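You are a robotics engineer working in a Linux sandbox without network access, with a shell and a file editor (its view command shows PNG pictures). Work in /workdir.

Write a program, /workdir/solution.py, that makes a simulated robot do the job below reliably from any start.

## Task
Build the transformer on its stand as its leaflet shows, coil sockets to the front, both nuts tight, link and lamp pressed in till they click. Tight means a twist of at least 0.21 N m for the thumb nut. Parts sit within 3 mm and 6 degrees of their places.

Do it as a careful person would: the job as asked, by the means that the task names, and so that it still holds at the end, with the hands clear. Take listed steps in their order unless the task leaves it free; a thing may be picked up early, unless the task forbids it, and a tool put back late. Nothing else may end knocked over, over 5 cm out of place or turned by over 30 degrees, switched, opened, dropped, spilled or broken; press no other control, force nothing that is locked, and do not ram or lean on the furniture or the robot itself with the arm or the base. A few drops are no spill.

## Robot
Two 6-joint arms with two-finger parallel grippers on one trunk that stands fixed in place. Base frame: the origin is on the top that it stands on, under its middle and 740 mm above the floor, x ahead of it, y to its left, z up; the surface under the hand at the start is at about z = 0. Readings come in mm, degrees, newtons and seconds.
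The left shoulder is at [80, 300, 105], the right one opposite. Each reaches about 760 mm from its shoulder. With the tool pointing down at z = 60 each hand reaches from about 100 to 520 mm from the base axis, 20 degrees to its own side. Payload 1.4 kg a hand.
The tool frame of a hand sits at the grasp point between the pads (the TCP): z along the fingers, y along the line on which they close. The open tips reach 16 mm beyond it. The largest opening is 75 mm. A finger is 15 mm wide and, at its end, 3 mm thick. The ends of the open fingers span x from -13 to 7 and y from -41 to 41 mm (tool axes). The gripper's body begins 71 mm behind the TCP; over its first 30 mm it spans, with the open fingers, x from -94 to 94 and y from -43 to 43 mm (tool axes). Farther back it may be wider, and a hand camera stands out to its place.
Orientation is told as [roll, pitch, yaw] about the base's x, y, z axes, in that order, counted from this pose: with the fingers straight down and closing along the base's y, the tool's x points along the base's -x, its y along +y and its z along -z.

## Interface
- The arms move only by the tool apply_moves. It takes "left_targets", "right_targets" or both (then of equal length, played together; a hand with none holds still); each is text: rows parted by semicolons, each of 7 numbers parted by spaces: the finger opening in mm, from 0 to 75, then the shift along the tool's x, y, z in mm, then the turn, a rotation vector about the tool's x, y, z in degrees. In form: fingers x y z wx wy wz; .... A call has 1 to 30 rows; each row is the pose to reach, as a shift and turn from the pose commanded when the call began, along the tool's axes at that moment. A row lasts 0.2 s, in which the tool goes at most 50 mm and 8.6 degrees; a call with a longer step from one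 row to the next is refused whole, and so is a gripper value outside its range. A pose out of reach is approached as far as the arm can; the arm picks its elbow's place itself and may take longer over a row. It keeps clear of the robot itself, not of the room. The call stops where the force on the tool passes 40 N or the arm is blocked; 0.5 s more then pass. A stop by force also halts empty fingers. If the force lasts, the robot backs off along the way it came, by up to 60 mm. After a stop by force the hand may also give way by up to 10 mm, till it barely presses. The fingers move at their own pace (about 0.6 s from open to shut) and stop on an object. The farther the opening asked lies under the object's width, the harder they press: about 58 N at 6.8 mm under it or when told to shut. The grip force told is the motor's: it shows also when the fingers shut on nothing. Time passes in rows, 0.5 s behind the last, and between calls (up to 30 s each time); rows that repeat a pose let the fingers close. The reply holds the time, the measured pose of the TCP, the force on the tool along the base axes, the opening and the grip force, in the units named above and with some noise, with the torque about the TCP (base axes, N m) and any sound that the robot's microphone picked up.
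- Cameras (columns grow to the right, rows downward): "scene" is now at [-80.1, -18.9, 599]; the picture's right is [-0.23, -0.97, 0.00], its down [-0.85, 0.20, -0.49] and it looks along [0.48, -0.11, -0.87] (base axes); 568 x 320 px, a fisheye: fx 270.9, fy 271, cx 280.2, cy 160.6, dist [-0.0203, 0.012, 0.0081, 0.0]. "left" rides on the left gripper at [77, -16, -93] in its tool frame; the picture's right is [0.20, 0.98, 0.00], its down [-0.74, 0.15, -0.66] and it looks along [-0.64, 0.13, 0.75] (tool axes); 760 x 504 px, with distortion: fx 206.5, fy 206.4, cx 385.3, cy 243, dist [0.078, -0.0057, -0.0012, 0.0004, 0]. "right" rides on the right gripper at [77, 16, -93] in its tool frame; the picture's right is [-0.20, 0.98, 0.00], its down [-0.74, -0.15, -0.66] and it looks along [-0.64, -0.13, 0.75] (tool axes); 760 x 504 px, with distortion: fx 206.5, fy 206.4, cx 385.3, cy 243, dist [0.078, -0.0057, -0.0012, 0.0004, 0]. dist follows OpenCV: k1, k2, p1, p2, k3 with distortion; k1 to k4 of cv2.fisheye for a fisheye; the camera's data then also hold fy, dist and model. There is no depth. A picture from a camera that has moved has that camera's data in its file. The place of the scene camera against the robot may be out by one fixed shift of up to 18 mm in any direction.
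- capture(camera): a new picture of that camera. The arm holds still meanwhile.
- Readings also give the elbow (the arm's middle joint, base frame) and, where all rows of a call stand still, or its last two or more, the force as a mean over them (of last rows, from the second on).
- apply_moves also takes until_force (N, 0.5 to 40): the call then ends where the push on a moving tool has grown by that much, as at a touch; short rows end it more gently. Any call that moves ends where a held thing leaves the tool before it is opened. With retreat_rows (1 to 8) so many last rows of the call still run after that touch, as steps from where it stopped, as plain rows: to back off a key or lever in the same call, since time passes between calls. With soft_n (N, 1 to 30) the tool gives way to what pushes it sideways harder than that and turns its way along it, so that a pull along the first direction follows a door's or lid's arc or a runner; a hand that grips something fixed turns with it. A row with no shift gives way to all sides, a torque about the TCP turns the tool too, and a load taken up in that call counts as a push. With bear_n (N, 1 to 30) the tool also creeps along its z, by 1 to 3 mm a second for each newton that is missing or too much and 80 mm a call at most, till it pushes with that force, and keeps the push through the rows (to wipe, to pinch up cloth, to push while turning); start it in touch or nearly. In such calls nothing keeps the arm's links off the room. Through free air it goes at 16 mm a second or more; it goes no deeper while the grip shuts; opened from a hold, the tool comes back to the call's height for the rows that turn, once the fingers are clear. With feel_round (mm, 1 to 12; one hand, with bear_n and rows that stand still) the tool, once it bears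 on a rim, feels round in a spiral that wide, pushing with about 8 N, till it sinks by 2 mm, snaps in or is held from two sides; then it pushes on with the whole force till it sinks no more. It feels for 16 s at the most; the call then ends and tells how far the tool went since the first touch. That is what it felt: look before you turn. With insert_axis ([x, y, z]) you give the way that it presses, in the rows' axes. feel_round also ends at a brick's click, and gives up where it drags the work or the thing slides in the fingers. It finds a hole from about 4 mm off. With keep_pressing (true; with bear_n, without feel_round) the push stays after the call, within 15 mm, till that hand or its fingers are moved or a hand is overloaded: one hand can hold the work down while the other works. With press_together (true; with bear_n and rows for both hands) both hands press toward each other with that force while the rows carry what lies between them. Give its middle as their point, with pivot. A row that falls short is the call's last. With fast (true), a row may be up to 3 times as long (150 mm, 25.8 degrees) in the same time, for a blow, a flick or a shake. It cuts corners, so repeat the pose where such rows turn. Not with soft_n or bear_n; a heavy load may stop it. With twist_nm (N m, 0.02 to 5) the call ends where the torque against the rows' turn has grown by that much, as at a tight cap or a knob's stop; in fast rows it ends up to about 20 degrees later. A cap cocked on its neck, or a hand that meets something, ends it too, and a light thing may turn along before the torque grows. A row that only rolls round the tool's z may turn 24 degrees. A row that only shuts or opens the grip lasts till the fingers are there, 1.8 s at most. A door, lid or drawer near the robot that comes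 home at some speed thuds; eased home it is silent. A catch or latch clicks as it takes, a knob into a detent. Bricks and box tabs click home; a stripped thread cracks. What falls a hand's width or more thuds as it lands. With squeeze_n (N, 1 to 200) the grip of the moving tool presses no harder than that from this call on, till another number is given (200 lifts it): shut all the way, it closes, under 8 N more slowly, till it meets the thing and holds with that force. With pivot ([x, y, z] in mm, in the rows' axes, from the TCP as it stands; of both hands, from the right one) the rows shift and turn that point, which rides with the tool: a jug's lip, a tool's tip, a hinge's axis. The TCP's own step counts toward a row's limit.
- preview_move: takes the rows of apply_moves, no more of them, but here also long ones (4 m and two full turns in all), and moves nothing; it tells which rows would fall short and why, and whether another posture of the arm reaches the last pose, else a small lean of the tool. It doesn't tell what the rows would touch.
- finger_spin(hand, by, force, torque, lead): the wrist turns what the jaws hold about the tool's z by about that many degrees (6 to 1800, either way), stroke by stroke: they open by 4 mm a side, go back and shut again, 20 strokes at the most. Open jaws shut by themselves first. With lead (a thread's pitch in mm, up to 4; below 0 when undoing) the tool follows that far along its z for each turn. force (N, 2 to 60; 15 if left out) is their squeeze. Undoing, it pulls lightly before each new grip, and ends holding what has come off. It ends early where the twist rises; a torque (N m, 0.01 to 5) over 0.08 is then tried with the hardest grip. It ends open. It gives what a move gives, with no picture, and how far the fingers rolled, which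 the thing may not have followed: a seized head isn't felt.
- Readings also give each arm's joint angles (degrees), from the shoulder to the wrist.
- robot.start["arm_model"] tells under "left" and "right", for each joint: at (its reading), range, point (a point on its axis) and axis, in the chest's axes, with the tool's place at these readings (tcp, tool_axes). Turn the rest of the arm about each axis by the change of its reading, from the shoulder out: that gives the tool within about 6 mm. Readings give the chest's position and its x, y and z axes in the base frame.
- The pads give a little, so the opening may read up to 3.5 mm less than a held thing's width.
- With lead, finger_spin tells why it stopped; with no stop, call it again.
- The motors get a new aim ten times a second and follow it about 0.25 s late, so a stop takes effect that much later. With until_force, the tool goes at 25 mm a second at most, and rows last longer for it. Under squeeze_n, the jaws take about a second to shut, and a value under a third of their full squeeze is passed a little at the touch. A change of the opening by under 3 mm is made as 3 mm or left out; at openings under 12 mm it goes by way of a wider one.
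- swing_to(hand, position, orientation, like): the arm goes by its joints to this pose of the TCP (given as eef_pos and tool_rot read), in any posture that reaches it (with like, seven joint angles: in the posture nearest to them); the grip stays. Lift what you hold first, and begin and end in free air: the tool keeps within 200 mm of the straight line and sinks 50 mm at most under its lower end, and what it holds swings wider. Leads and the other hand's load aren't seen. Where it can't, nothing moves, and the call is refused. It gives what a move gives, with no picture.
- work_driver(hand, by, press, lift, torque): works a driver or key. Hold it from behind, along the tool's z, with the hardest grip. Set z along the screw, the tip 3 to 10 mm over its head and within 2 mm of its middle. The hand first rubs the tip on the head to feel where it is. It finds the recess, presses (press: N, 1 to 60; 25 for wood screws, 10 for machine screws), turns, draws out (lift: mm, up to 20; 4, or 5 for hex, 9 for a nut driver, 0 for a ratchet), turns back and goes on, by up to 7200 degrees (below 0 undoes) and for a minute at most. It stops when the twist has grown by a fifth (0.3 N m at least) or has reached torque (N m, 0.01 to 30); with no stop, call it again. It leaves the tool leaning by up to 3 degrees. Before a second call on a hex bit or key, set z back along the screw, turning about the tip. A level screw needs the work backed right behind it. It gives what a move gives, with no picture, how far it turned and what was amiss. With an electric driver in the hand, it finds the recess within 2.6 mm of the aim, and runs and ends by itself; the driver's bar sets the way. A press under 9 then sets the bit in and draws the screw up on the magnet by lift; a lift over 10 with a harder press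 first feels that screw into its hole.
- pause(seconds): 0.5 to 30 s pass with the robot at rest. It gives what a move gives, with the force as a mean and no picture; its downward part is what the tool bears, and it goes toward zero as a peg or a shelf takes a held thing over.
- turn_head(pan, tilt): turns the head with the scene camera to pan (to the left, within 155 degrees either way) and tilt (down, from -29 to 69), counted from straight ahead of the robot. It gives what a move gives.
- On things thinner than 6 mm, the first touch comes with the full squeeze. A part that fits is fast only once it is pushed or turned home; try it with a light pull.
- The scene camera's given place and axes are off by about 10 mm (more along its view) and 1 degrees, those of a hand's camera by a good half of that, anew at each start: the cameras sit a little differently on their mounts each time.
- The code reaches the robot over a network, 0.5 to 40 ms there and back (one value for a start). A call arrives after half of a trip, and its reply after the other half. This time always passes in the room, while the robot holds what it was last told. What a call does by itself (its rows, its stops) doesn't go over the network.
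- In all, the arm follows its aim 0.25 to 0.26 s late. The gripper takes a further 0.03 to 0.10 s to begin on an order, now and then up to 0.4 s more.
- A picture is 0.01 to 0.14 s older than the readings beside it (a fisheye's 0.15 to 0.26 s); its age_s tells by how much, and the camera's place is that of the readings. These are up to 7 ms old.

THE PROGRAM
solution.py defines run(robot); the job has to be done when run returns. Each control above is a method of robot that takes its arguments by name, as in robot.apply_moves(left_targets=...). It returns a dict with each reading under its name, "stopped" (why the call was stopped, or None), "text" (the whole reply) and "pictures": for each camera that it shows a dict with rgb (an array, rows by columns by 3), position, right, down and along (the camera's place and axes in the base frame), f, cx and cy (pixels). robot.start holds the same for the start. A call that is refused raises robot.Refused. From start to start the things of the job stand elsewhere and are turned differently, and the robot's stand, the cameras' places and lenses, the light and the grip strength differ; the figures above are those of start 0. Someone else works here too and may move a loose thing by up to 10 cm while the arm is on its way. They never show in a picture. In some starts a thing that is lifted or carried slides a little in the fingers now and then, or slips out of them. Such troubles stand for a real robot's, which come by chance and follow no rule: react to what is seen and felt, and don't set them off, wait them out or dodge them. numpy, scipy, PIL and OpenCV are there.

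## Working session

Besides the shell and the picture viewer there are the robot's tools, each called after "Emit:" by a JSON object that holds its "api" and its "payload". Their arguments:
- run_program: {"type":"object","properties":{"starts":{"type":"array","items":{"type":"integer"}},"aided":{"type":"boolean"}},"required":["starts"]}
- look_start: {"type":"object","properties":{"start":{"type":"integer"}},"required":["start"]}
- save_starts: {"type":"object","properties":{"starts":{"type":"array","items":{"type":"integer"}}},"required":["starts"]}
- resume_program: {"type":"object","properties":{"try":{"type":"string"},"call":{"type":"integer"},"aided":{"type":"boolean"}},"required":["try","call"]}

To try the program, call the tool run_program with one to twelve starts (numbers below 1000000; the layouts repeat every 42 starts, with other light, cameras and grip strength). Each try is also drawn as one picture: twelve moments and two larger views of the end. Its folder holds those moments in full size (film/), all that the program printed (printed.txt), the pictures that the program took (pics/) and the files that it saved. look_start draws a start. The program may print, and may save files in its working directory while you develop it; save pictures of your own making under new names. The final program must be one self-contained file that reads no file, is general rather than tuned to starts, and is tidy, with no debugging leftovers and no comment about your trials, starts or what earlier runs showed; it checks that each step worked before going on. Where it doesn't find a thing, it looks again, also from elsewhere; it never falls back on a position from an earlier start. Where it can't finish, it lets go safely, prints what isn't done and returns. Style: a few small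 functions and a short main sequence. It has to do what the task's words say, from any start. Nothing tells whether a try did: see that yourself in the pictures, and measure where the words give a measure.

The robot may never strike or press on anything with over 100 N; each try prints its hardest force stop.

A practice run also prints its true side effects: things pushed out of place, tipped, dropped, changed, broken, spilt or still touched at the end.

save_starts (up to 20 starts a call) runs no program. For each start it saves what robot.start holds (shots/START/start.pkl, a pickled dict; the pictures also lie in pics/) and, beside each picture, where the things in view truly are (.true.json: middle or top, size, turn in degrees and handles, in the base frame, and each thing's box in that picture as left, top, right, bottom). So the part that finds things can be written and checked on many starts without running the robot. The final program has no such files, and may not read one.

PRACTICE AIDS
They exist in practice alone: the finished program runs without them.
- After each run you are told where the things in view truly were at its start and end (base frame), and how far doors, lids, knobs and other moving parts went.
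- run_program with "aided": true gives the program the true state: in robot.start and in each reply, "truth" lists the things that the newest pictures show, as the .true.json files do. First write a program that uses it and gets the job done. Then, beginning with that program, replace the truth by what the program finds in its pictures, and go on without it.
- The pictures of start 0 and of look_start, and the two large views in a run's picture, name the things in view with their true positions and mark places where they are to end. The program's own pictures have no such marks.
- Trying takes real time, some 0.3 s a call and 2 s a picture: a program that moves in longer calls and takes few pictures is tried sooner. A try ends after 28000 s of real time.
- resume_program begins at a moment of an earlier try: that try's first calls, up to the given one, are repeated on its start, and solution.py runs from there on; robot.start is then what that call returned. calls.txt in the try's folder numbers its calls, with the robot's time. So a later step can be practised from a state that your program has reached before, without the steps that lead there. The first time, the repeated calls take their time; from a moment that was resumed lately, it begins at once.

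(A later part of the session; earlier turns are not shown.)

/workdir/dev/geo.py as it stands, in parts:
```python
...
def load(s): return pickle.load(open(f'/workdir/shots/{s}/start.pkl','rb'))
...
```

View /workdir/pics/top0.png

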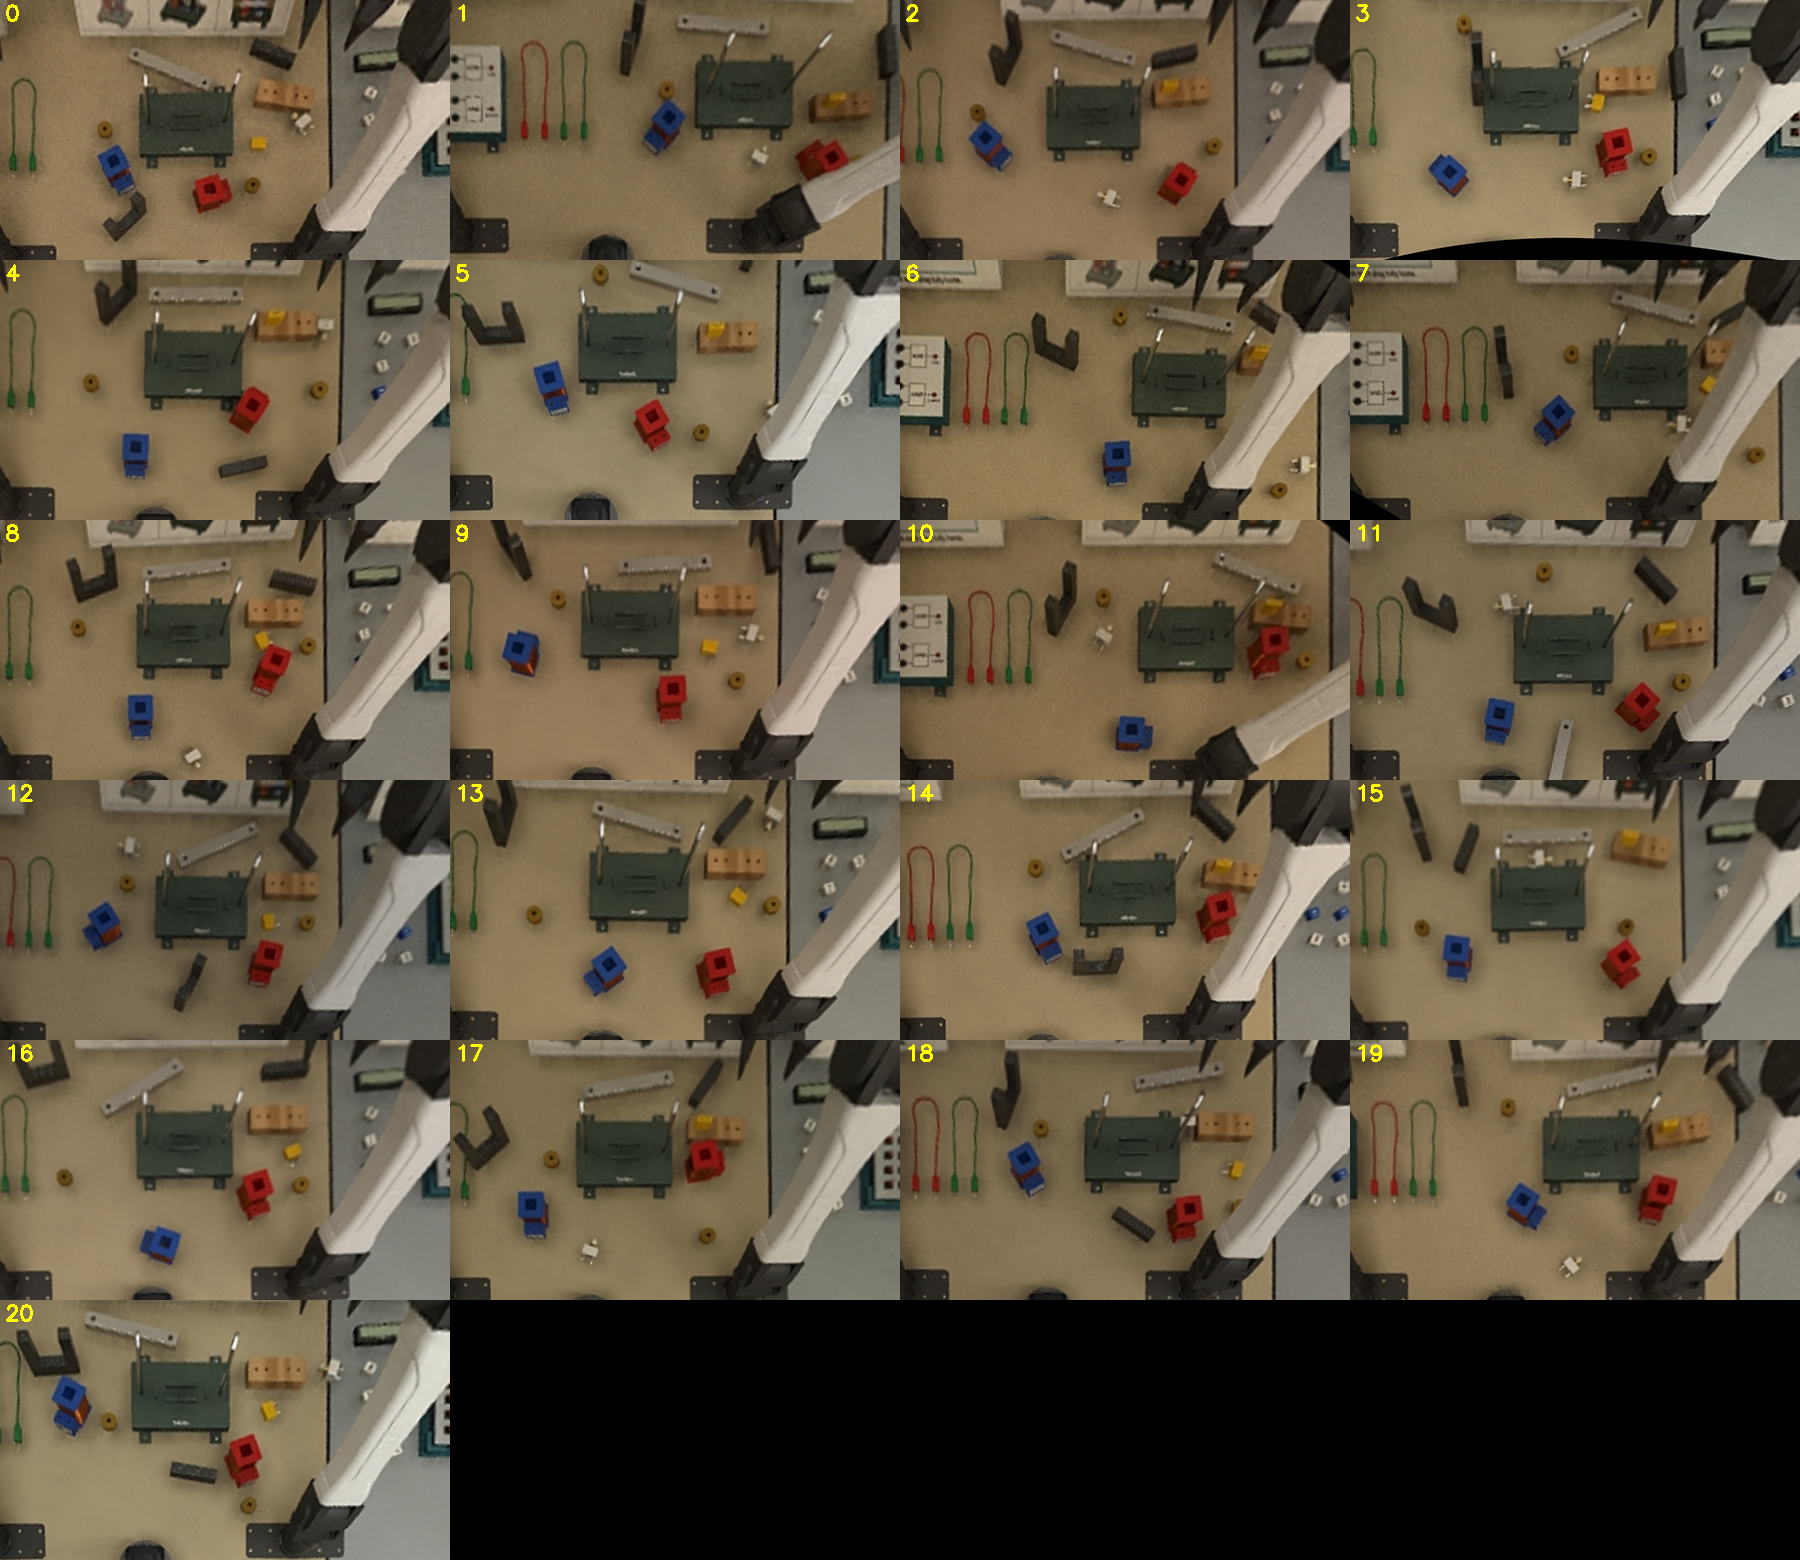

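View /workdir/pics/top21.png

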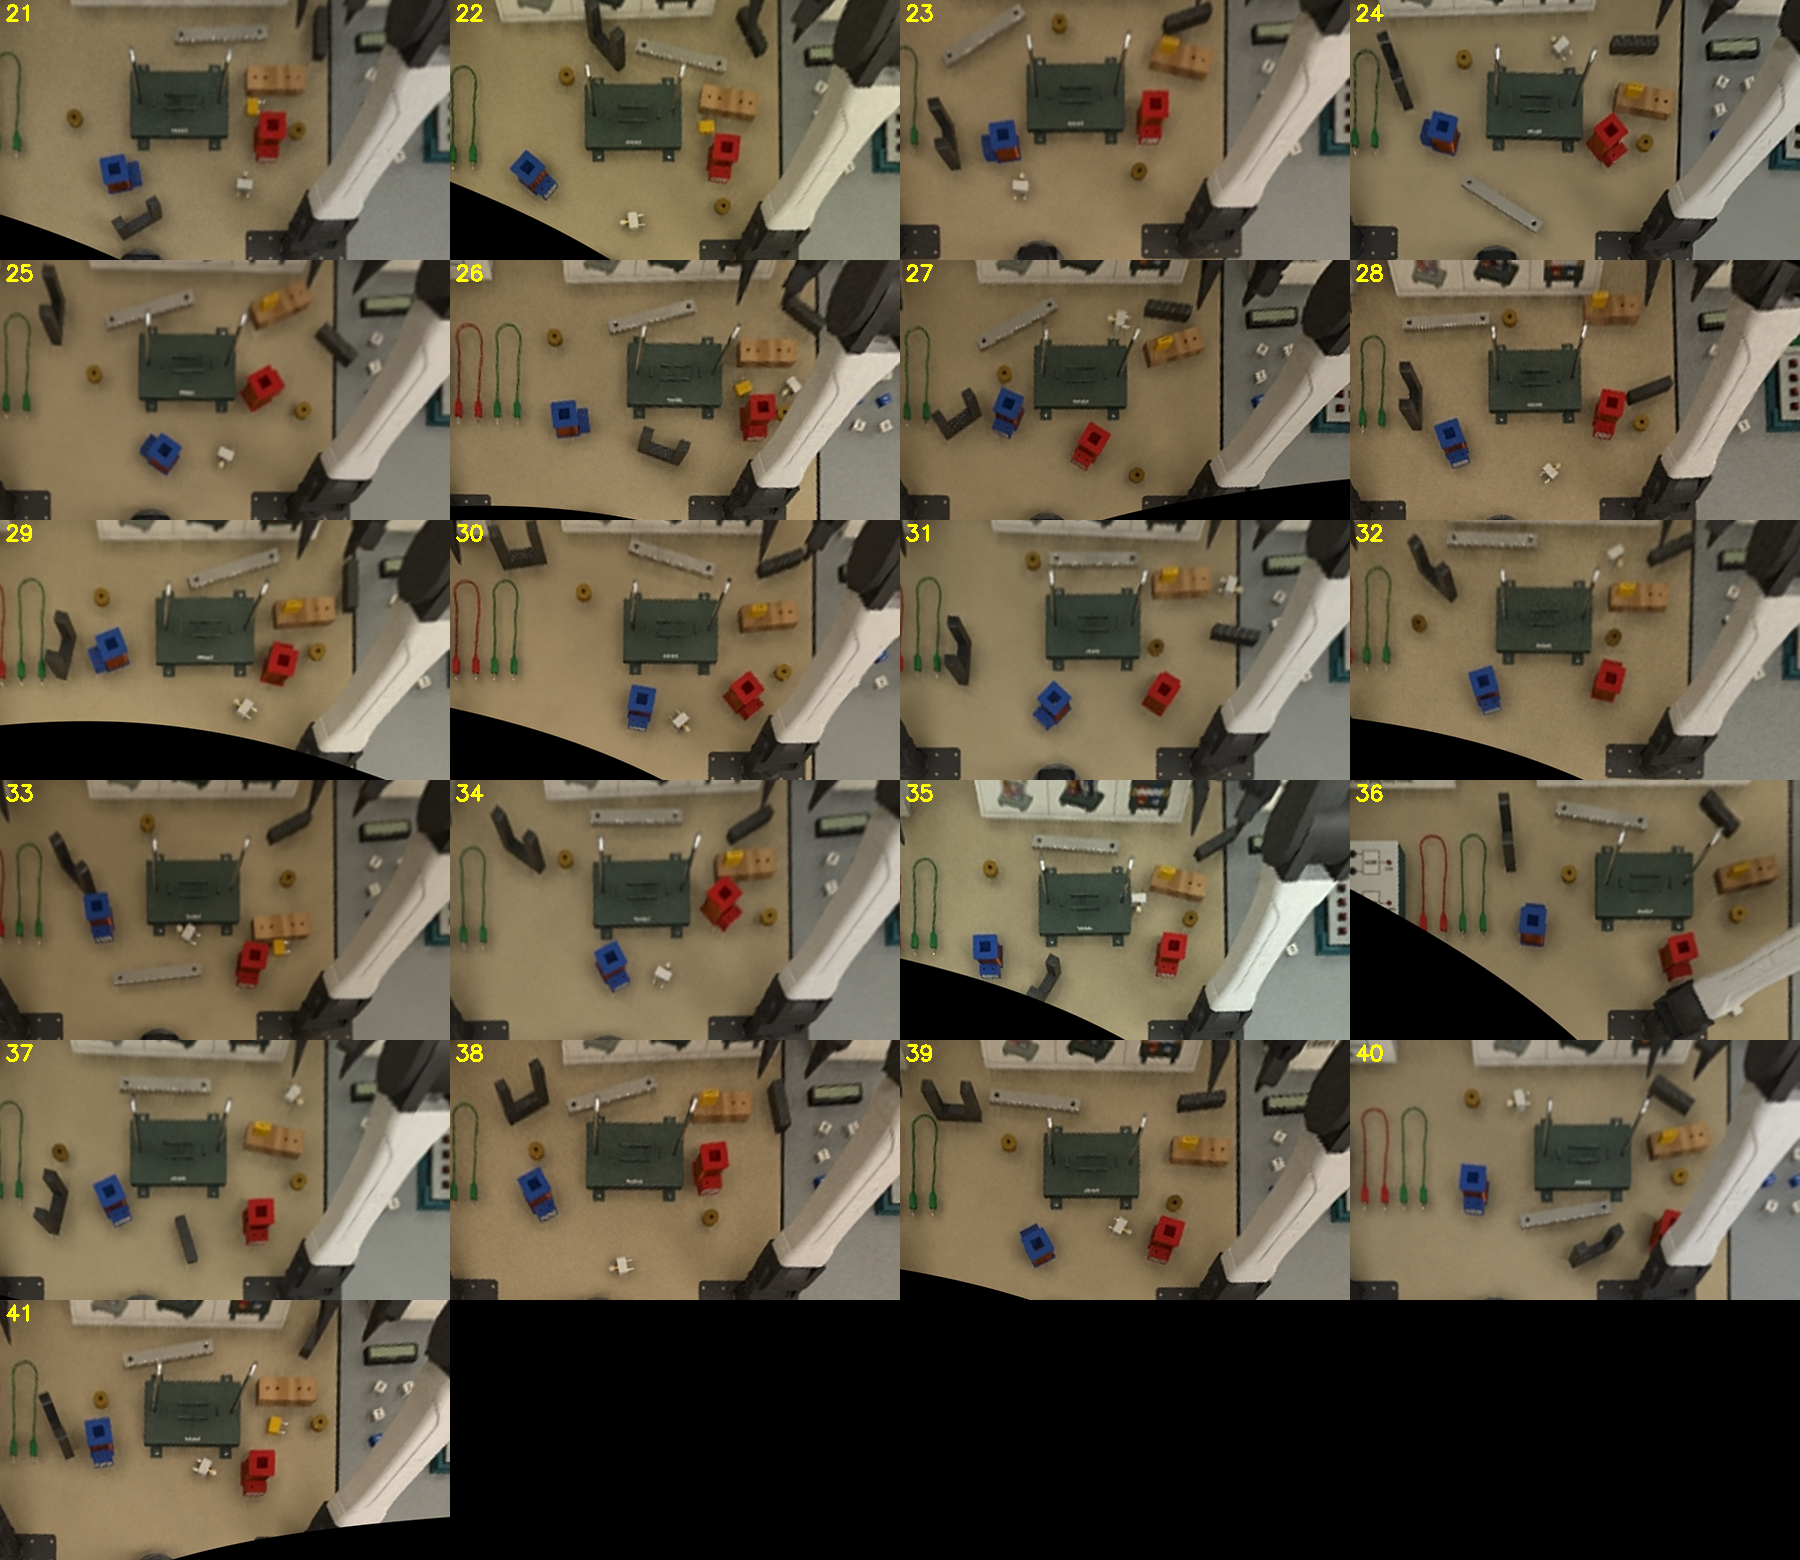

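```bash
cd /workdir/dev; cat > t2.py <<'EOF'
from geo import *
# nominal kinematics at zero readings from arm_model
for side in ('left','right'):
  A=[]
  for s in range(42):
    m=load(s)['arm_model'][side]
    P=np.array(m['point']);X=np.array(m['axis']);tcp=np.array(m['tcp']);T=np.array(m['tool_axes']).T
    for j in (6,5,4,3,1,0):
        R=Rot.from_rotvec(X[j]/np.linalg.norm(X[j])*np.radians(([0,0,0,90,90,90,0][j])-m['at'][j])).as_matrix()
        for k in range(j+1,7): P[k]=R@(P[k]-P[j])+P[j]; X[k]=R@X[k]
        tcp=R@(tcp-P[j])+P[j]; T=R@T
    A.append(np.r_[P.ravel(),X.ravel(),tcp,T.ravel()])
  A=np.array(A); np.set_printoptions(precision=3,suppress=True,linewidth=150)
  print(side); print(np.c_[A.mean(0).reshape(-1,3),A.std(0).reshape(-1,3)])
EOF
python3 t2.py
```

```text
left
[[ 60.    300.    -40.9     0.      0.      0.   ]
 [ 80.001 299.958  -0.      0.      0.012   0.   ]
 [ 80.001 299.958  -0.      0.      0.012   0.   ]
 [ 79.986 299.971 264.034   0.038   0.027   0.027]
 [324.987 299.971 324.034   0.039   0.034   0.037]
 [364.481 300.    250.02    0.031   0.03    0.036]
 [324.984 299.996 214.728   0.03    0.029   0.037]
 [  0.      0.     -1.      0.      0.      0.   ]
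 [  0.      1.      0.      0.      0.      0.   ]
 [  0.      0.      0.      0.      0.      0.   ]
 [  0.      1.      0.      0.      0.      0.   ]
 [  0.      1.      0.      0.      0.      0.   ]
 [  1.     -0.     -0.      0.      0.      0.   ]
 [  0.      0.      1.      0.      0.      0.   ]
 [280.988 300.005  83.721   0.034   0.034   0.032]
 [ -1.      0.     -0.      0.      0.      0.   ]
 [  0.      1.     -0.      0.      0.      0.   ]
 [ -0.      0.     -1.      0.      0.      0.   ]]
right
[[  60.    -300.     -40.9      0.       0.       0.   ]
 [  80.004 -299.956   -0.       0.01     0.014    0.   ]
 [  80.004 -299.956   -0.       0.01     0.014    0.   ]
 [  79.985 -299.978  264.031    0.03     0.031    0.031]
 [ 324.988 -299.97   324.018    0.033    0.036    0.035]
 [ 364.494 -300.001  250.03     0.034    0.037    0.04 ]
 [ 324.986 -300.009  214.726    0.033    0.03     0.038]
 [   0.       0.       1.       0.       0.       0.   ]
 [   0.       1.       0.       0.       0.       0.   ]
 [   0.       0.       0.       0.       0.       0.   ]
 [   0.       1.      -0.       0.       0.       0.   ]
 [   0.       1.       0.       0.       0.       0.   ]
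 [  -1.      -0.       0.       0.       0.       0.   ]
 [  -0.      -0.      -1.       0.       0.       0.   ]
 [ 280.992 -299.991   83.727    0.038    0.036    0.029]
 [  -1.      -0.      -0.       0.       0.       0.   ]
 [   0.       1.      -0.       0.       0.       0.   ]
 [   0.       0.      -1.       0.       0.       0.   ]]
```

```bash
cd /workdir/dev; cat > kin.py <<'EOF'
import numpy as np, cv2, pickle, json
from scipy.spatial.transform import Rotation as Rot
R0=np.diag([-1.,1,-1])
def rot_of(rpy): return Rot.from_euler('xyz',rpy,degrees=True).as_matrix()@R0
def rpy_of(R): return Rot.from_matrix(R@R0.T).as_euler('xyz',degrees=True)
def pose(p=(0,0,0),R=np.eye(3)):
    T=np.eye(4); T[:3,:3]=R; T[:3,3]=p; return T
def turn(axis,deg):
    c,s=np.cos(np.radians(deg)),np.sin(np.radians(deg)); T=np.eye(4); i,j=(axis+1)%3,(axis+2)%3
    T[i,i]=T[j,j]=c; T[j,i]=s; T[i,j]=-s; return T
def shift(x,y,z): return pose((x,y,z))
BASE={'right':np.array([60.,-300,105]),'left':np.array([60.,300,105])}
LO={'right':np.array([-148,-88,2,-88,-88,-118.]),'left':np.array([-173,-88,2,-88,-88,-118.])}
HI={'right':np.array([173,118,175,88,88,118.]),'left':np.array([148,118,175,88,88,118.])}
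def joints(rep,side):
    q=np.delete(np.array(rep[side+'_joint angles'],float),2); q[4]-=90
    return q*([1,1,1,1,1,1] if side=='right' else [-1,1,1,1,-1,-1])
def fk(side,q):
    T=pose(BASE[side])@turn(2,q[0])@shift(20,0,0)@turn(1,q[1])@shift(0,0,264)@turn(1,q[2]-90)@shift(245,0,60)@turn(1,q[3]-90)@shift(0,0,-74)
    return T@turn(0,-q[4])@turn(2,-q[5])@pose((-44,0,-166.3),R0)
def ik(side,T):
    W=T[:3,3]-166.3*T[:3,2]-44*T[:3,0]-BASE[side]
    q1=np.degrees(np.arctan2(W[1],W[0])); M=turn(2,-q1)[:3,:3]@T[:3,:3]@R0
    phi=np.arctan2(M[0,2],M[2,2]); q5=np.degrees(np.arcsin(np.clip(M[1,2],-1,1))); q6=-np.degrees(np.arctan2(M[1,0],M[1,1]))
    r=np.hypot(W[0],W[1])-20+74*np.sin(phi); h=W[2]+74*np.cos(phi); d=np.hypot(r,h); L=np.hypot(245,60)
    if d>264+L-1e-6: return np.full(6,999.)
    q2=np.degrees(np.arctan2(r,h)-np.arccos((264**2+d*d-L*L)/(2*264*d)))
    q3=180-np.degrees(np.arccos((264**2+L*L-d*d)/(2*264*L)))+np.degrees(np.arctan2(60,245))
    return np.array([q1,q2,q3,np.degrees(phi)-q2-q3+180,q5,q6])
def margin(side,q): return min((q-LO[side]).min(),(HI[side]-q).min())
def tool(p,yaw=0,pitch=0,roll=0): return pose(p)@turn(2,yaw)@turn(1,pitch)@turn(0,roll)@pose(R=R0)
EOF
cat > t3.py <<'EOF'
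from kin import *
np.set_printoptions(precision=2,suppress=True,linewidth=170)
for s in (0,1):
  d=pickle.load(open(f'../shots/{s}/start.pkl','rb'))
  for side in BASE:
    q=joints(d,side); T=fk(side,q); print(q,T[:3,3],d[side+'_eef_pos'],rpy_of(T[:3,:3]),d[side+'_tool_rot'],ik(side,T)-q)
q=np.array([20,10,100,60,30,-70.]); print(ik('left',fk('left',q)))
for yaw in (0,60,90,115):
  print('yaw',yaw,'max z for radial tilt; rows tilt, cols r',np.arange(120,601,40))
  for tilt in (-20,0,5,10,15,20,30,45):
    row=[]
    for r in range(120,601,40):
        zs=[z for z in range(0,400,2) if margin('right',ik('right',pose((60+r,-300,z))@turn(1,-tilt)@turn(2,yaw)@pose(R=R0)))>0]
        row.append(max(zs) if zs else -1)
    print(tilt,row)
EOF
python3 t3.py
```

```text
[ 0.5 26.2 73.6 81.9 -0.3  0.4] [ 397.06 -295.88  120.41] [397.5, -295.8, 120.6] [0.29 1.7  0.1 ] [0.3, 1.6, 0.1] [-0. -0. -0.  0.  0. -0.]
[-0.4 25.3 75.4 80.5  0.3 -0.5] [395.66 296.4  117.82] [395.5, 296.4, 117.8] [-0.29  1.2   0.1 ] [-0.3, 1.2, 0.1] [-0.  0. -0.  0.  0. -0.]
[-62.1  21.6  80.3  77.8   0.3 -61.8] [ 188.62 -627.66  118.45] [188.5, -627.8, 118.4] [-0.41  0.12 -0.3 ] [-0.4, 0.1, -0.3] [ 0. -0.  0.  0. -0.  0.]
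[-0.5 25.3 75.  80.4  0.3 -0.6] [397.65 295.72 119.16] [397.4, 295.7, 119.3] [-0.29  0.7   0.1 ] [-0.3, 0.7, 0.1] [-0. -0. -0.  0.  0. -0.]
[ 20.  10. 100.  60.  30. -70.]
yaw 0 max z for radial tilt; rows tilt, cols r [120 160 200 240 280 320 360 400 440 480 520 560 600]
-20 [120, 120, 116, 104, 84, 56, 12, -1, -1, -1, -1, -1, -1]
0 [158, 172, 178, 178, 172, 160, 140, 110, 66, -1, -1, -1, -1]
5 [170, 186, 194, 198, 194, 184, 168, 142, 104, 40, -1, -1, -1]
10 [182, 200, 212, 216, 216, 208, 194, 172, 140, 88, -1, -1, -1]
15 [194, 216, 230, 236, 238, 232, 220, 200, 172, 128, 50, -1, -1]
20 [210, 234, 248, 258, 260, 256, 246, 228, 202, 162, 100, -1, -1]
30 [244, 272, 290, 302, 306, 304, 296, 282, 260, 226, 176, 112, 10]
45 [310, 340, 360, 372, 378, 376, 370, 358, 336, 308, 272, 228, 172]
yaw 60 max z for radial tilt; rows tilt, cols r [120 160 200 240 280 320 360 400 440 480 520 560 600]
-20 [112, 114, 112, 104, 88, 64, 28, -1, -1, -1, -1, -1, -1]
0 [150, 166, 176, 180, 176, 168, 152, 128, 92, 32, -1, -1, -1]
5 [162, 180, 192, 198, 198, 192, 180, 158, 128, 80, -1, -1, -1]
10 [174, 196, 210, 218, 220, 216, 206, 188, 162, 120, 50, -1, -1]
15 [186, 212, 230, 240, 244, 240, 232, 216, 192, 158, 100, -1, -1]
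20 [198, 230, 248, 260, 266, 266, 258, 244, 224, 190, 140, 60, -1]
30 [224, 266, 292, 306, 314, 316, 310, 300, 280, 252, 210, 154, 74]
45 [202, 326, 362, 380, 390, 392, 388, 378, 360, 332, 300, 260, 208]
yaw 90 max z for radial tilt; rows tilt, cols r [120 160 200 240 280 320 360 400 440 480 520 560 600]
-20 [100, 106, 106, 100, 88, 70, 40, -1, -1, -1, -1, -1, -1]
0 [140, 160, 172, 178, 178, 174, 162, 142, 112, 68, -1, -1, -1]
5 [150, 174, 190, 198, 202, 198, 188, 172, 148, 110, 48, -1, -1]
10 [162, 190, 208, 218, 224, 222, 216, 202, 180, 148, 98, -1, -1]
15 [174, 206, 226, 240, 248, 248, 242, 232, 212, 184, 140, 62, -1]
20 [184, 222, 248, 262, 272, 274, 270, 260, 242, 216, 176, 112, 8]
30 [194, 258, 292, 310, 322, 326, 324, 316, 302, 278, 242, 194, 126]
45 [118, 306, 364, 390, 398, 398, 398, 398, 382, 358, 328, 292, 244]
yaw 115 max z for radial tilt; rows tilt, cols r [120 160 200 240 280 320 360 400 440 480 520 560 600]
-20 [90, 98, 100, 98, 88, 72, 48, 12, -1, -1, -1, -1, -1]
0 [126, 150, 166, 176, 180, 176, 168, 152, 128, 92, 34, -1, -1]
5 [138, 164, 184, 196, 202, 202, 196, 182, 162, 132, 84, -1, -1]
10 [148, 180, 204, 218, 226, 228, 224, 212, 194, 168, 128, 56, -1]
15 [158, 198, 222, 240, 250, 254, 252, 242, 226, 202, 166, 108, 0]
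20 [166, 214, 244, 264, 276, 280, 280, 272, 258, 236, 202, 152, 70]
30 [158, 250, 290, 314, 328, 334, 336, 330, 318, 298, 268, 224, 166]
45 [72, 284, 368, 396, 398, 398, 398, 398, 398, 382, 352, 318, 276]
```

```bash
cd /workdir/dev; cat > exp_arm.py <<'EOF'
np.set_printoptions(precision=2,suppress=True,linewidth=170)
LOG=[]
class Arm:
    def __init__(s,robot,side):
        s.r=robot; s.n=side; s.rep=robot.start; s.w=75
        s.cmd=pose(robot.start[side+'_eef_pos'],rot_of(robot.start[side+'_tool_rot']))
    def play(s,Ts,w=None,**kw):
        if w is not None: s.w=w
        for k in range(0,len(Ts),30):
            rows=[]
            for T in Ts[k:k+30]:
                D=np.linalg.inv(s.cmd)@T
                rows.append(' '.join('%.3f'%v for v in np.r_[s.w,D[:3,3],Rot.from_matrix(D[:3,:3]).as_rotvec(degrees=True)]))
            s.rep=s.r.apply_moves(**{s.n+'_targets':';'.join(rows)},**kw); s.cmd=T
            extra=[l for l in s.rep['text'].split('\n') if not l.startswith(('left_','right_','chest','head','clock')) and 'joints allow' not in l]
            if extra or s.rep['stopped']: print('!!',extra,s.rep['stopped'])
            if s.rep['stopped']: break
        LOG.append(('move',s.n,s.cmd.copy(),{k:v for k,v in s.rep.items() if k!='pictures'}))
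        return s.rep
    def T(s): return pose(s.rep[s.n+'_eef_pos'],rot_of(s.rep[s.n+'_tool_rot']))
    def go(s,T,hold=0,joint=True,step=30,**kw):
        q0,q1=ik(s.n,s.cmd),ik(s.n,T)
        assert margin(s.n,q1)>0.5,(q1,T)
        D=np.linalg.inv(s.cmd)@T; rv=Rot.from_matrix(D[:3,:3]).as_rotvec()
        n=int(max(1,np.ceil(np.linalg.norm(D[:3,3])/step),np.ceil(np.degrees(np.linalg.norm(rv))/6),np.ceil(abs(q1-q0).max()/6)))
        if joint: Ts=[fk(s.n,q0+(q1-q0)*(i+1)/n) for i in range(n)]
        else: Ts=[s.cmd@pose(D[:3,3]*(i+1)/n,Rot.from_rotvec(rv*(i+1)/n).as_matrix()) for i in range(n)]
        r=s.play(Ts+[T]*hold,**kw)
        print(s.n,T[:3,3],'dp',s.T()[:3,3]-T[:3,3],'dq',joints(r,s.n)-q1,'F',r[s.n+'_contact_force'],r[s.n+'_width'])
        return r
    def snap(s,cam=None):
        r=s.r.capture(camera=cam or s.n); p=r['pictures'][cam or s.n]
        LOG.append(('pic',cam or s.n,p,{k:v for k,v in s.rep.items() if k!='pictures'},r.get('truth'))); return p
def dump(): pickle.dump(LOG,open('log.pkl','wb'))
def rtool(side,p,tilt=0,yaw=0,roll=0):
    b=np.degrees(np.arctan2(p[1]-BASE[side][1],p[0]-60))
    return pose(p)@turn(2,b)@turn(1,-tilt)@turn(0,roll)@turn(2,yaw-b)@pose(R=R0)
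EOF
cat > e1.py <<'EOF'
def run(robot):
    a=Arm(robot,'right'); b=Arm(robot,'left')
    a.go(rtool('right',[380,-296,180],18),hold=2); a.snap()
    for p,t,y in [([340,-180,185],12,0),([340,-70,185],15,0),([340,-70,185],15,60),([320,-100,185],12,110),([320,-100,185],12,30),([320,-100,185],12,-40),([280,-70,185],12,0),([240,-70,160],3,0),([215,-70,100],0,0),([215,-70,100],-15,0),([200,-150,130],0,0),([230,-215,120],0,-40),([250,-215,100],0,30),([300,-260,100],0,0),([330,-260,100],0,90),([410,-260,90],0,90),([440,-260,70],0,30),([440,-160,90],10,90),([450,-130,60],5,110)]:
        a.go(rtool('right',p,t,y),hold=2); a.snap()
    a.go(rtool('right',[420,-250,120],10,40)); 
    T=rtool('right',[300,-300,110],0,0); a.go(T,hold=2)
    for ax in range(3):
        for d in [1,1,1,1,2,2,-1,-1,-1,-1,-2,-2,-2,-2,.5,.5,3,.5,.5]:
            v=np.zeros(3); v[ax]=d; T=pose(v)@T; a.go(T)
    b.go(rtool('left',[380,296,180],18),hold=2); b.snap()
    for p,t,y in [([340,150,185],12,0),([340,20,185],20,0),([340,20,185],20,-60),([300,60,170],10,-110),([280,115,120],0,-90),([280,115,110],0,0),([200,20,110],0,0),([170,20,60],0,-60),([200,60,100],0,-130)]:
        b.go(rtool('left',p,t,y),hold=2); b.snap()
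    dump()
EOF
cat kin.py exp_arm.py e1.py > ../solution.py
cat > fake.py <<'EOF'
import sys,pickle
exec(open('../solution.py').read())
class Fake:
    def __init__(s,n): s.start=pickle.load(open(f'../shots/{n}/start.pkl','rb'))
    def apply_moves(s,**k): return s.start
    def capture(s,camera): return s.start
    def pause(s,**k): return s.start
dump=lambda:0
run(Fake(int(sys.argv[1])))
EOF
python3 fake.py 24 | tail -2
```

```text
left [170.  20.  60.] dp [227.  275.7  56.6] dq [ 66.96   7.97 -23.73  16.66   0.4    6.96] F [0.2, -0.7, -0.1] 74.9
left [200.  60. 100.] dp [197.  235.7  16.6] dq [ 67.3   19.89 -28.91   9.93   0.4  -62.7 ] F [0.2, -0.7, -0.1] 74.9
```

Emit:
{"api": "run_program", "payload": {"starts": [24], "aided": true}}

```text
start 24: the program ran to its end; ended at 123 s after 119 calls; force stops 0; side effects: none; picture: runs/006_start24/film.png
truly, at the start (base frame, mm): iron core middle [371.0, 197.0, 35.0], turned 20.0 degrees; red coil middle [260.0, -215.0, 23.0], turned -50.0 degrees; blue coil middle [270.0, 115.0, 23.0], turned 166.0 degrees; iron yoke middle [459.0, -264.0, 10.0], turned 92.0 degrees; clamp bar middle [143.0, -9.0, 6.0], turned 59.0 degrees; thumb nut middle [423.0, 72.0, 8.0], turned 75.0 degrees; thumb nut middle [267.0, -291.0, 8.0], turned 83.0 degrees; yellow bridging link middle [354.0, -255.0, 24.0], turned -98.0 degrees; white lamp block middle [454.0, -117.0, 8.0], turned 136.0 degrees; green patch lead middle [368.0, 267.0, 3.0]; small beech holder middle [349.0, -286.0, 10.0], turned -98.0 degrees; red patch lead middle [368.0, 345.0, 3.0]; green banana plug middle [261.0, 287.0, 6.0], turned -90.0 degrees; red banana plug middle [261.0, 325.0, 6.0], turned -90.0 degrees; green banana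 plug middle [261.0, 247.0, 6.0], turned -90.0 degrees; red banana plug middle [261.0, 365.0, 6.0], turned -90.0 degrees
truly, at the end (base frame, mm): iron core middle [371.0, 197.0, 35.0], turned 20.0 degrees; red coil middle [260.0, -215.0, 23.0], turned -50.0 degrees; blue coil middle [270.0, 115.0, 23.0], turned 166.0 degrees; iron yoke middle [459.0, -264.0, 10.0], turned 92.0 degrees; clamp bar middle [143.0, -9.0, 6.0], turned 59.0 degrees; thumb nut middle [423.0, 72.0, 8.0], turned 75.0 degrees; thumb nut middle [267.0, -291.0, 8.0], turned 83.0 degrees; yellow bridging link middle [354.0, -255.0, 24.0], turned -98.0 degrees; white lamp block middle [454.0, -117.0, 8.0], turned 136.0 degrees; small beech holder middle [349.0, -286.0, 10.0], turned -98.0 degrees; minus keycap middle [288.0, -438.0, 7.0], turned -70.0 degrees; seven keycap middle [337.0, -438.0, 7.0], turned -69.0 degrees; five keycap middle [235.0, -441.0, 7.0], turned -114.0 degrees; zero keycap middle [391.0, -441.0, 7.0], turned -120.0 degrees; green banana plug middle [261.0, 247.0, 6.0], turned -90.0 degrees; equals keycap middle [288.0, -496.0, 7.0], turned -62.0 degrees
.4 -2.2 -0.7] dq [-0.3  -0.33  0.48 -0.15  0.2  -0.3 ] F [-1.1, -0.3, -1.5] 74.9
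right [ 301. -299.  116.] dp [-1.3 -2.2  0.3] dq [-0.3  -0.34  0.26 -0.03  0.2  -0.3 ] F [-2.1, -0.9, -0.2] 74.9
right [ 301. -299.  115.] dp [-0.9 -2.3  1.1] dq [-0.3  -0.35  0.05  0.1   0.2  -0.3 ] F [0.1, -1.5, -0.2] 74.9
right [ 301. -299.  114.] dp [ 0.1 -2.3  1.9] dq [-0.3  -0.36 -0.17  0.13  0.2  -0.3 ] F [0.5, 0.1, 0.5] 74.9
right [ 301. -299.  112.] dp [ 0.5 -2.4  2. ] dq [-0.3  -0.39 -0.19  0.08  0.2  -0.3 ] F [1.1, -0.3, 1.3] 74.9
right [ 301. -299.  110.] dp [ 0.8 -2.1  2.6] dq [-0.3  -0.32 -0.32  0.13  0.2  -0.3 ] F [0.9, -1.2, 1.7] 74.9
right [ 301. -299.  108.] dp [ 1.1 -2.2  3.3] dq [-0.3  -0.35 -0.44  0.19  0.2  -0.3 ] F [-0.3, 0.2, 1.5] 74.9
right [ 301. -299.  106.] dp [ 0.2 -1.5  2.2] dq [-0.2  -0.39 -0.16  0.04  0.2  -0.1 ] F [1.1, -0.5, 1.0] 74.9
right [ 301.  -299.   106.5] dp [ 0.2 -1.5  1.7] dq [-0.2  -0.38 -0.05 -0.07  0.2  -0.1 ] F [0.6, -1.3, 1.8] 74.9
right [ 301. -299.  107.] dp [ 0.1 -1.5  1.3] dq [-0.2  -0.37  0.05 -0.08  0.2  -0.1 ] F [-0.1, -1.0, 0.8] 74.9
right [ 301. -299.  110.] dp [-1.1 -1.5 -1.7] dq [-0.2  -0.32  0.68 -0.57  0.2  -0.1 ] F [-1.8, -0.6, -0.7] 74.9
right [ 301.  -299.   110.5] dp [-1.6 -1.7 -1.7] dq [-0.2  -0.31  0.69 -0.48  0.2  -0.1 ] F [-1.9, -0.2, -1.5] 74.9
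right [ 301. -299.  111.] dp [-0.7 -1.7 -1.1] dq [-0.2  -0.3   0.59 -0.39  0.2  -0.1 ] F [-2.5, -0.4, -2.0] 74.9
left [380. 296. 180.] dp [ 0.9 -0.1 -1.3] dq [ 0.01  0.79 -0.59  0.5   0.07  0.12] F [2.6, -0.2, 2.1] 74.9
left [340. 150. 185.] dp [-0.1  3.1 -0.1] dq [ 0.38 -0.64  0.82 -0.5  -0.17  0.26] F [-3.1, 2.8, -3.0] 74.9
left [340.  20. 185.] dp [-0.9  2.1  0.5] dq [ 0.07 -0.41  0.31  0.13 -0.25  0.16] F [3.2, -0.4, 1.4] 74.9
left [340.  20. 185.] dp [-1.4  1.4  1.5] dq [ 0.02 -0.51  0.49 -0.09 -0.01 -0.38] F [-3.0, 3.8, -1.8] 74.9
left [300.  60. 170.] dp [ 1.3 -0.9 -2.3] dq [ 0.21  0.59 -0.29 -0.06  0.2  -0.29] F [2.9, -2.4, 1.7] 74.9
left [280. 115. 120.] dp [ 0.7  0.5 -1.6] dq [-0.05  0.51 -0.05  0.15 -0.2   0.55] F [1.1, -2.1, 0.3] 74.9
left [280. 115. 110.] dp [-0.2 -1.4  1.6] dq [-0.28 -0.23 -0.17 -0.1  -0.    0.32] F [1.0, -2.4, 2.6] 74.9
left [200.  20. 110.] dp [-0.8  0.9  1. ] dq [-0.01 -0.62  0.54 -0.33  0.1   0.29] F [-1.9, 2.9, -1.3] 74.9
left [170.  20.  60.] dp [ 0.6 -0.4  4. ] dq [ 0.16 -0.43 -0.43  0.56  0.1  -0.24] F [0.2, 1.2, 1.0] 74.9
left [200.  60. 100.] dp [ 1.2 -1.8 -0.4] dq [ 0.1   0.69 -0.61  0.03 -0.   -0.3 ] F [1.6, -2.7, 0.8] 74.9
```

```bash
cd /workdir; sed -n '1,62p' runs/006_start24/printed.txt | cut -c1-130; cat > dev/sheet.py <<'EOF'
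import sys,pickle,cv2,numpy as np
L=[x for x in pickle.load(open(sys.argv[1],'rb')) if x[0]=='pic']
ids=[int(a) for a in sys.argv[2].split(',')]; cols=int(sys.argv[3]) if len(sys.argv)>3 else 2
ims=[]
for i in ids:
    im=L[i][2]['rgb'][::-1,::-1,::-1].copy(); im=(255*(im/255.)**.7).astype(np.uint8); cv2.putText(im,str(i),(5,25),0,.8,(0,255,255),2); ims.append(im)
while len(ims)%cols: ims.append(ims[0]*0)
cv2.imwrite('/workdir/pics/s.png',np.vstack([np.hstack(ims[i:i+cols]) for i in range(0,len(ims),cols)]))
EOF
python3 dev/sheet.py runs/006_start24/log.pkl 2,3,7,9,12,19
```

```text
right [ 380. -296.  180.] dp [0.9 0.1 0. ] dq [-0.01  0.49 -0.49  0.3  -0.07 -0.02] F [2.5, 0.1, 2.9] 74.9
right [ 340. -180.  185.] dp [ 0.6 -1.6 -0.5] dq [-0.29 -0.13  0.21 -0.19  0.07 -0.16] F [-2.0, -2.3, -2.7] 74.9
right [340. -70. 185.] dp [-2.2 -3.2  0.4] dq [-0.17 -0.47  0.53  0.3   0.07 -0.32] F [-2.4, -2.3, -2.0] 74.9
right [340. -70. 185.] dp [-0.3 -1.5  1.3] dq [-0.27 -0.42  0.31 -0.11 -0.34  0.11] F [-2.3, -1.4, -0.8] 74.9
right [ 320. -100.  185.] dp [ 1.9  1.8 -1.4] dq [-0.16  0.82 -0.61 -0.02 -0.12  0.71] F [3.3, 1.9, 1.0] 74.9
right [ 320. -100.  185.] dp [-1.1 -0.5  0.5] dq [ 0.22 -0.27  0.28 -0.01  0.31 -0.1 ] F [-3.2, -1.7, -3.1] 74.9
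right [ 320. -100.  185.] dp [ 0.3  0.6 -1.5] dq [ 0.11  0.65 -0.41  0.35  0.07 -0.26] F [2.1, 1.2, 0.8] 74.9
right [280. -70. 185.] dp [-0.6 -1.2 -0.5] dq [-0.18 -0.35  0.47 -0.18 -0.1   0.39] F [-2.3, -2.2, -2.9] 74.9
right [240. -70. 160.] dp [1.9 0.5 3.5] dq [-0.38 -0.54 -0.19 -0.39 -0.37 -0.49] F [0.8, -0.2, 1.3] 74.9
right [215. -70. 100.] dp [ 1.   0.1 -0.3] dq [-0.23  0.35 -0.26  0.11 -0.3  -0.43] F [3.3, 1.6, 1.0] 74.9
right [215. -70. 100.] dp [-0.5 -0.9  0.9] dq [-0.27 -0.81  0.67 -0.48 -0.46 -0.18] F [-1.5, -4.0, -1.3] 74.9
right [ 200. -150.  130.] dp [0.8 0.3 0.3] dq [ 0.31  0.18 -0.32  0.14  0.5   0.41] F [0.8, 1.7, 1.9] 74.9
right [ 230. -215.  120.] dp [ 0.8 -0.5  0.9] dq [ 0.14  0.31 -0.44  0.23  0.3  -0.46] F [2.0, 0.7, 0.1] 74.9
right [ 250. -215.  100.] dp [-2.5 -1.4 -0.2] dq [-0.13 -0.33  0.39  0.14  0.    0.47] F [-2.3, -1.7, -0.3] 74.9
right [ 300. -260.  100.] dp [-2.3 -0.3 -0.3] dq [ 0.08 -0.31  0.43  0.08  0.   -0.32] F [-2.9, 0.1, -0.8] 74.9
right [ 330. -260.  100.] dp [ 1.3 -0.8 -0.5] dq [-0.18  0.57 -0.4   0.03  0.    0.32] F [1.8, 0.2, -0.3] 74.9
right [ 410. -260.   90.] dp [-1.   0.4  1.2] dq [ 0.1  -0.35  0.18 -0.03  0.1   0.4 ] F [-4.9, 0.5, -1.5] 74.9
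right [ 440. -260.   70.] dp [-1.5  0.8  1.7] dq [ 0.17 -0.71  0.64 -0.23  0.1  -0.33] F [-5.0, -0.4, -0.4] 74.9
right [ 440. -160.   90.] dp [ 0.  -0.5 -3.5] dq [-0.25  0.57 -0.23  0.1  -0.54  0.44] F [3.4, 1.5, 1.1] 74.9
right [ 450. -130.   60.] dp [-0.7 -1.7  2.1] dq [-0.11 -0.49  0.26  0.01 -0.03  0.41] F [-3.0, -2.4, -1.0] 74.9
right [ 420. -250.  120.] dp [ 2.4  1.3 -3.3] dq [ 0.09  0.73 -0.27 -0.28 -0.03 -0.26] F [3.5, 0.9, -0.4] 74.9
right [ 300. -300.  110.] dp [ 1.9 -0.9 -0.6] dq [ 0.    0.3  -0.15 -0.25  0.3  -0.3 ] F [3.6, -0.4, 0.9] 74.9
right [ 301. -300.  110.] dp [ 0.8 -0.9 -0.6] dq [ 0.    0.08 -0.02 -0.27  0.3  -0.3 ] F [1.6, -0.1, 0.1] 74.9
right [ 302. -300.  110.] dp [ 0.  -0.8 -0.6] dq [ 0.   -0.13  0.21 -0.28  0.3  -0.3 ] F [1.1, 0.7, -0.6] 74.9
right [ 303. -300.  110.] dp [-1.  -0.9 -0.6] dq [ 0.   -0.35  0.44 -0.29  0.3  -0.2 ] F [-1.3, 0.2, -0.9] 74.9
right [ 304. -300.  110.] dp [-1.9 -1.  -0.6] dq [ 0.   -0.57  0.67 -0.3   0.3  -0.2 ] F [-2.9, 1.1, -0.6] 74.9
right [ 306. -300.  110.] dp [-2.  -1.1 -0.7] dq [ 0.   -0.5   0.73 -0.23  0.3  -0.2 ] F [-3.0, 0.2, -1.1] 74.9
right [ 308. -300.  110.] dp [-2.3 -1.  -0.9] dq [ 0.   -0.63  0.9  -0.27  0.3  -0.2 ] F [-2.9, 0.7, -2.5] 74.9
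right [ 307. -300.  110.] dp [-1.4 -0.7 -0.8] dq [ 0.   -0.41  0.66 -0.25  0.3  -0.1 ] F [-2.1, 0.2, -1.2] 74.9
right [ 306. -300.  110.] dp [-0.4 -0.7 -0.8] dq [ 0.   -0.2   0.43 -0.23  0.3  -0.1 ] F [-1.3, 0.2, -1.1] 74.9
right [ 305. -300.  110.] dp [ 0.6 -0.8 -0.8] dq [ 0.    0.02  0.2  -0.22  0.3  -0.1 ] F [0.5, -1.0, -0.6] 74.9
right [ 304. -300.  110.] dp [ 1.5 -0.9 -0.9] dq [ 0.    0.23 -0.03 -0.2   0.3  -0.2 ] F [1.3, 0.9, 0.7] 74.9
right [ 302. -300.  110.] dp [ 1.2 -1.1 -1.5] dq [ 0.    0.37  0.01 -0.28  0.3  -0.1 ] F [3.8, 0.4, 0.1] 74.9
right [ 300. -300.  110.] dp [ 1.6 -1.  -1. ] dq [ 0.    0.3  -0.15 -0.25  0.3  -0.1 ] F [3.9, 0.3, 2.2] 74.9
right [ 298. -300.  110.] dp [ 2.  -0.6 -1. ] dq [ 0.    0.33 -0.2  -0.23  0.3   0.  ] F [3.8, 0.1, 0.8] 74.9
right [ 296. -300.  110.] dp [ 2.1 -0.4 -0.6] dq [ 0.1   0.27 -0.15 -0.22  0.3   0.  ] F [3.7, 0.1, 0.8] 74.9
right [ 296.5 -300.   110. ] dp [ 1.6 -0.6 -0.6] dq [ 0.    0.16 -0.14 -0.22  0.3   0.  ] F [0.7, -0.4, 0.3] 74.9
right [ 297. -300.  110.] dp [ 1.1 -0.6 -0.6] dq [ 0.    0.05 -0.02 -0.23  0.3   0.  ] F [1.8, -0.8, 0.9] 74.9
right [ 300. -300.  110.] dp [-1.6 -0.8 -0.4] dq [ 0.   -0.5   0.55 -0.25  0.3  -0.1 ] F [-3.9, 1.0, -0.9] 74.9
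right [ 300.5 -300.   110. ] dp [-2.  -0.8 -0.4] dq [ 0.   -0.61  0.67 -0.26  0.3   0.  ] F [-3.2, -0.3, -1.4] 74.9
right [ 301. -300.  110.] dp [-2.2 -0.9 -0.6] dq [ 0.   -0.52  0.68 -0.27  0.3   0.  ] F [-2.8, 0.6, -2.6] 74.9
right [ 301. -299.  110.] dp [-1.9 -0.8 -0.6] dq [-0.   -0.52  0.58 -0.27  0.3  -0.1 ] F [-2.8, -0.3, -1.5] 74.9
right [ 301. -298.  110.] dp [-1.9 -1.6 -0.6] dq [-0.2  -0.52  0.58 -0.27  0.2  -0.2 ] F [-1.4, 0.2, -1.1] 74.9
right [ 301. -297.  110.] dp [-1.8 -2.4 -0.6] dq [-0.4  -0.52  0.58 -0.27  0.2  -0.3 ] F [-2.4, -1.5, 0.1] 74.9
right [ 301. -296.  110.] dp [-1.8 -2.3 -0.3] dq [-0.3  -0.52  0.59 -0.27  0.2  -0.2 ] F [-4.2, -1.3, -1.6] 74.9
right [ 301. -294.  110.] dp [-1.8 -2.3 -0.6] dq [-0.31 -0.43  0.6  -0.27  0.2  -0.21] F [-3.0, -0.8, -1.6] 74.9
right [ 301. -292.  110.] dp [-1.7 -1.5 -0.8] dq [-0.21 -0.44  0.61 -0.27  0.2  -0.11] F [-3.1, -0.7, -1.1] 74.9
right [ 301. -293.  110.] dp [-1.6 -1.2 -0.6] dq [-0.11 -0.43  0.6  -0.27  0.2  -0.01] F [-1.3, -0.5, -0.9] 74.9
right [ 301. -294.  110.] dp [-1.6 -0.5 -0.6] dq [-0.01 -0.43  0.6  -0.27  0.2   0.19] F [-2.2, 0.4, -0.9] 74.9
right [ 301. -295.  110.] dp [-1.5  0.1 -0.7] dq [ 0.09 -0.43  0.59 -0.27  0.2   0.29] F [-2.6, 0.8, -1.9] 74.9
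right [ 301. -296.  110.] dp [-1.4  0.7 -0.4] dq [ 0.2  -0.42  0.49 -0.17  0.2   0.5 ] F [-1.7, 1.1, -1.7] 74.9
right [ 301. -298.  110.] dp [-1.4  0.3 -0.4] dq [ 0.2  -0.42  0.48 -0.27  0.2   0.4 ] F [0.6, 0.6, 0.9] 74.9
right [ 301. -300.  110.] dp [-1.3  0.5 -0.3] dq [ 0.1  -0.42  0.48 -0.27  0.2   0.5 ] F [-1.0, 1.3, -0.9] 74.9
right [ 301. -302.  110.] dp [-1.5  0.4 -0.4] dq [ 0.2  -0.42  0.48 -0.27  0.3   0.5 ] F [-1.4, 0.4, -0.4] 74.9
right [ 301. -304.  110.] dp [-1.4  0.5 -0.5] dq [ 0.2  -0.42  0.49 -0.27  0.3   0.5 ] F [-1.9, 1.1, -0.3] 74.9
right [ 301.  -303.5  110. ] dp [-1.4  0.  -0.5] dq [ 0.1  -0.42  0.49 -0.27  0.3   0.4 ] F [-1.1, 1.1, -0.2] 74.9
right [ 301. -303.  110.] dp [-1.4 -0.4 -0.5] dq [ 0.   -0.42  0.48 -0.27  0.3   0.3 ] F [-0.4, -0.1, -0.8] 74.9
right [ 301. -300.  110.] dp [-1.3 -1.9 -0.4] dq [-0.3  -0.42  0.48 -0.27  0.2  -0.1 ] F [-1.6, -0.7, -0.2] 74.9
right [ 301.  -299.5  110. ] dp [-1.3 -2.2 -0.4] dq [-0.3  -0.42  0.48 -0.17  0.2  -0.2 ] F [-2.3, -1.0, -0.7] 74.9
right [ 301. -299.  110.] dp [-1.3 -2.7 -0.4] dq [-0.4  -0.42  0.48 -0.17  0.2  -0.3 ] F [-1.4, -0.9, -0.5] 74.9
right [ 301. -299.  111.] dp [-1.4 -2.4 -1.2] dq [-0.4  -0.4   0.69 -0.39  0.2  -0.3 ] F [-1.6, -1.4, -1.9] 74.9
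right [ 301. -299.  112.] dp [-1.1 -2.5 -1.4] dq [-0.4  -0.39  0.71 -0.42  0.2  -0.3 ] F [-2.0, -0.7, -1.7] 74.9
```

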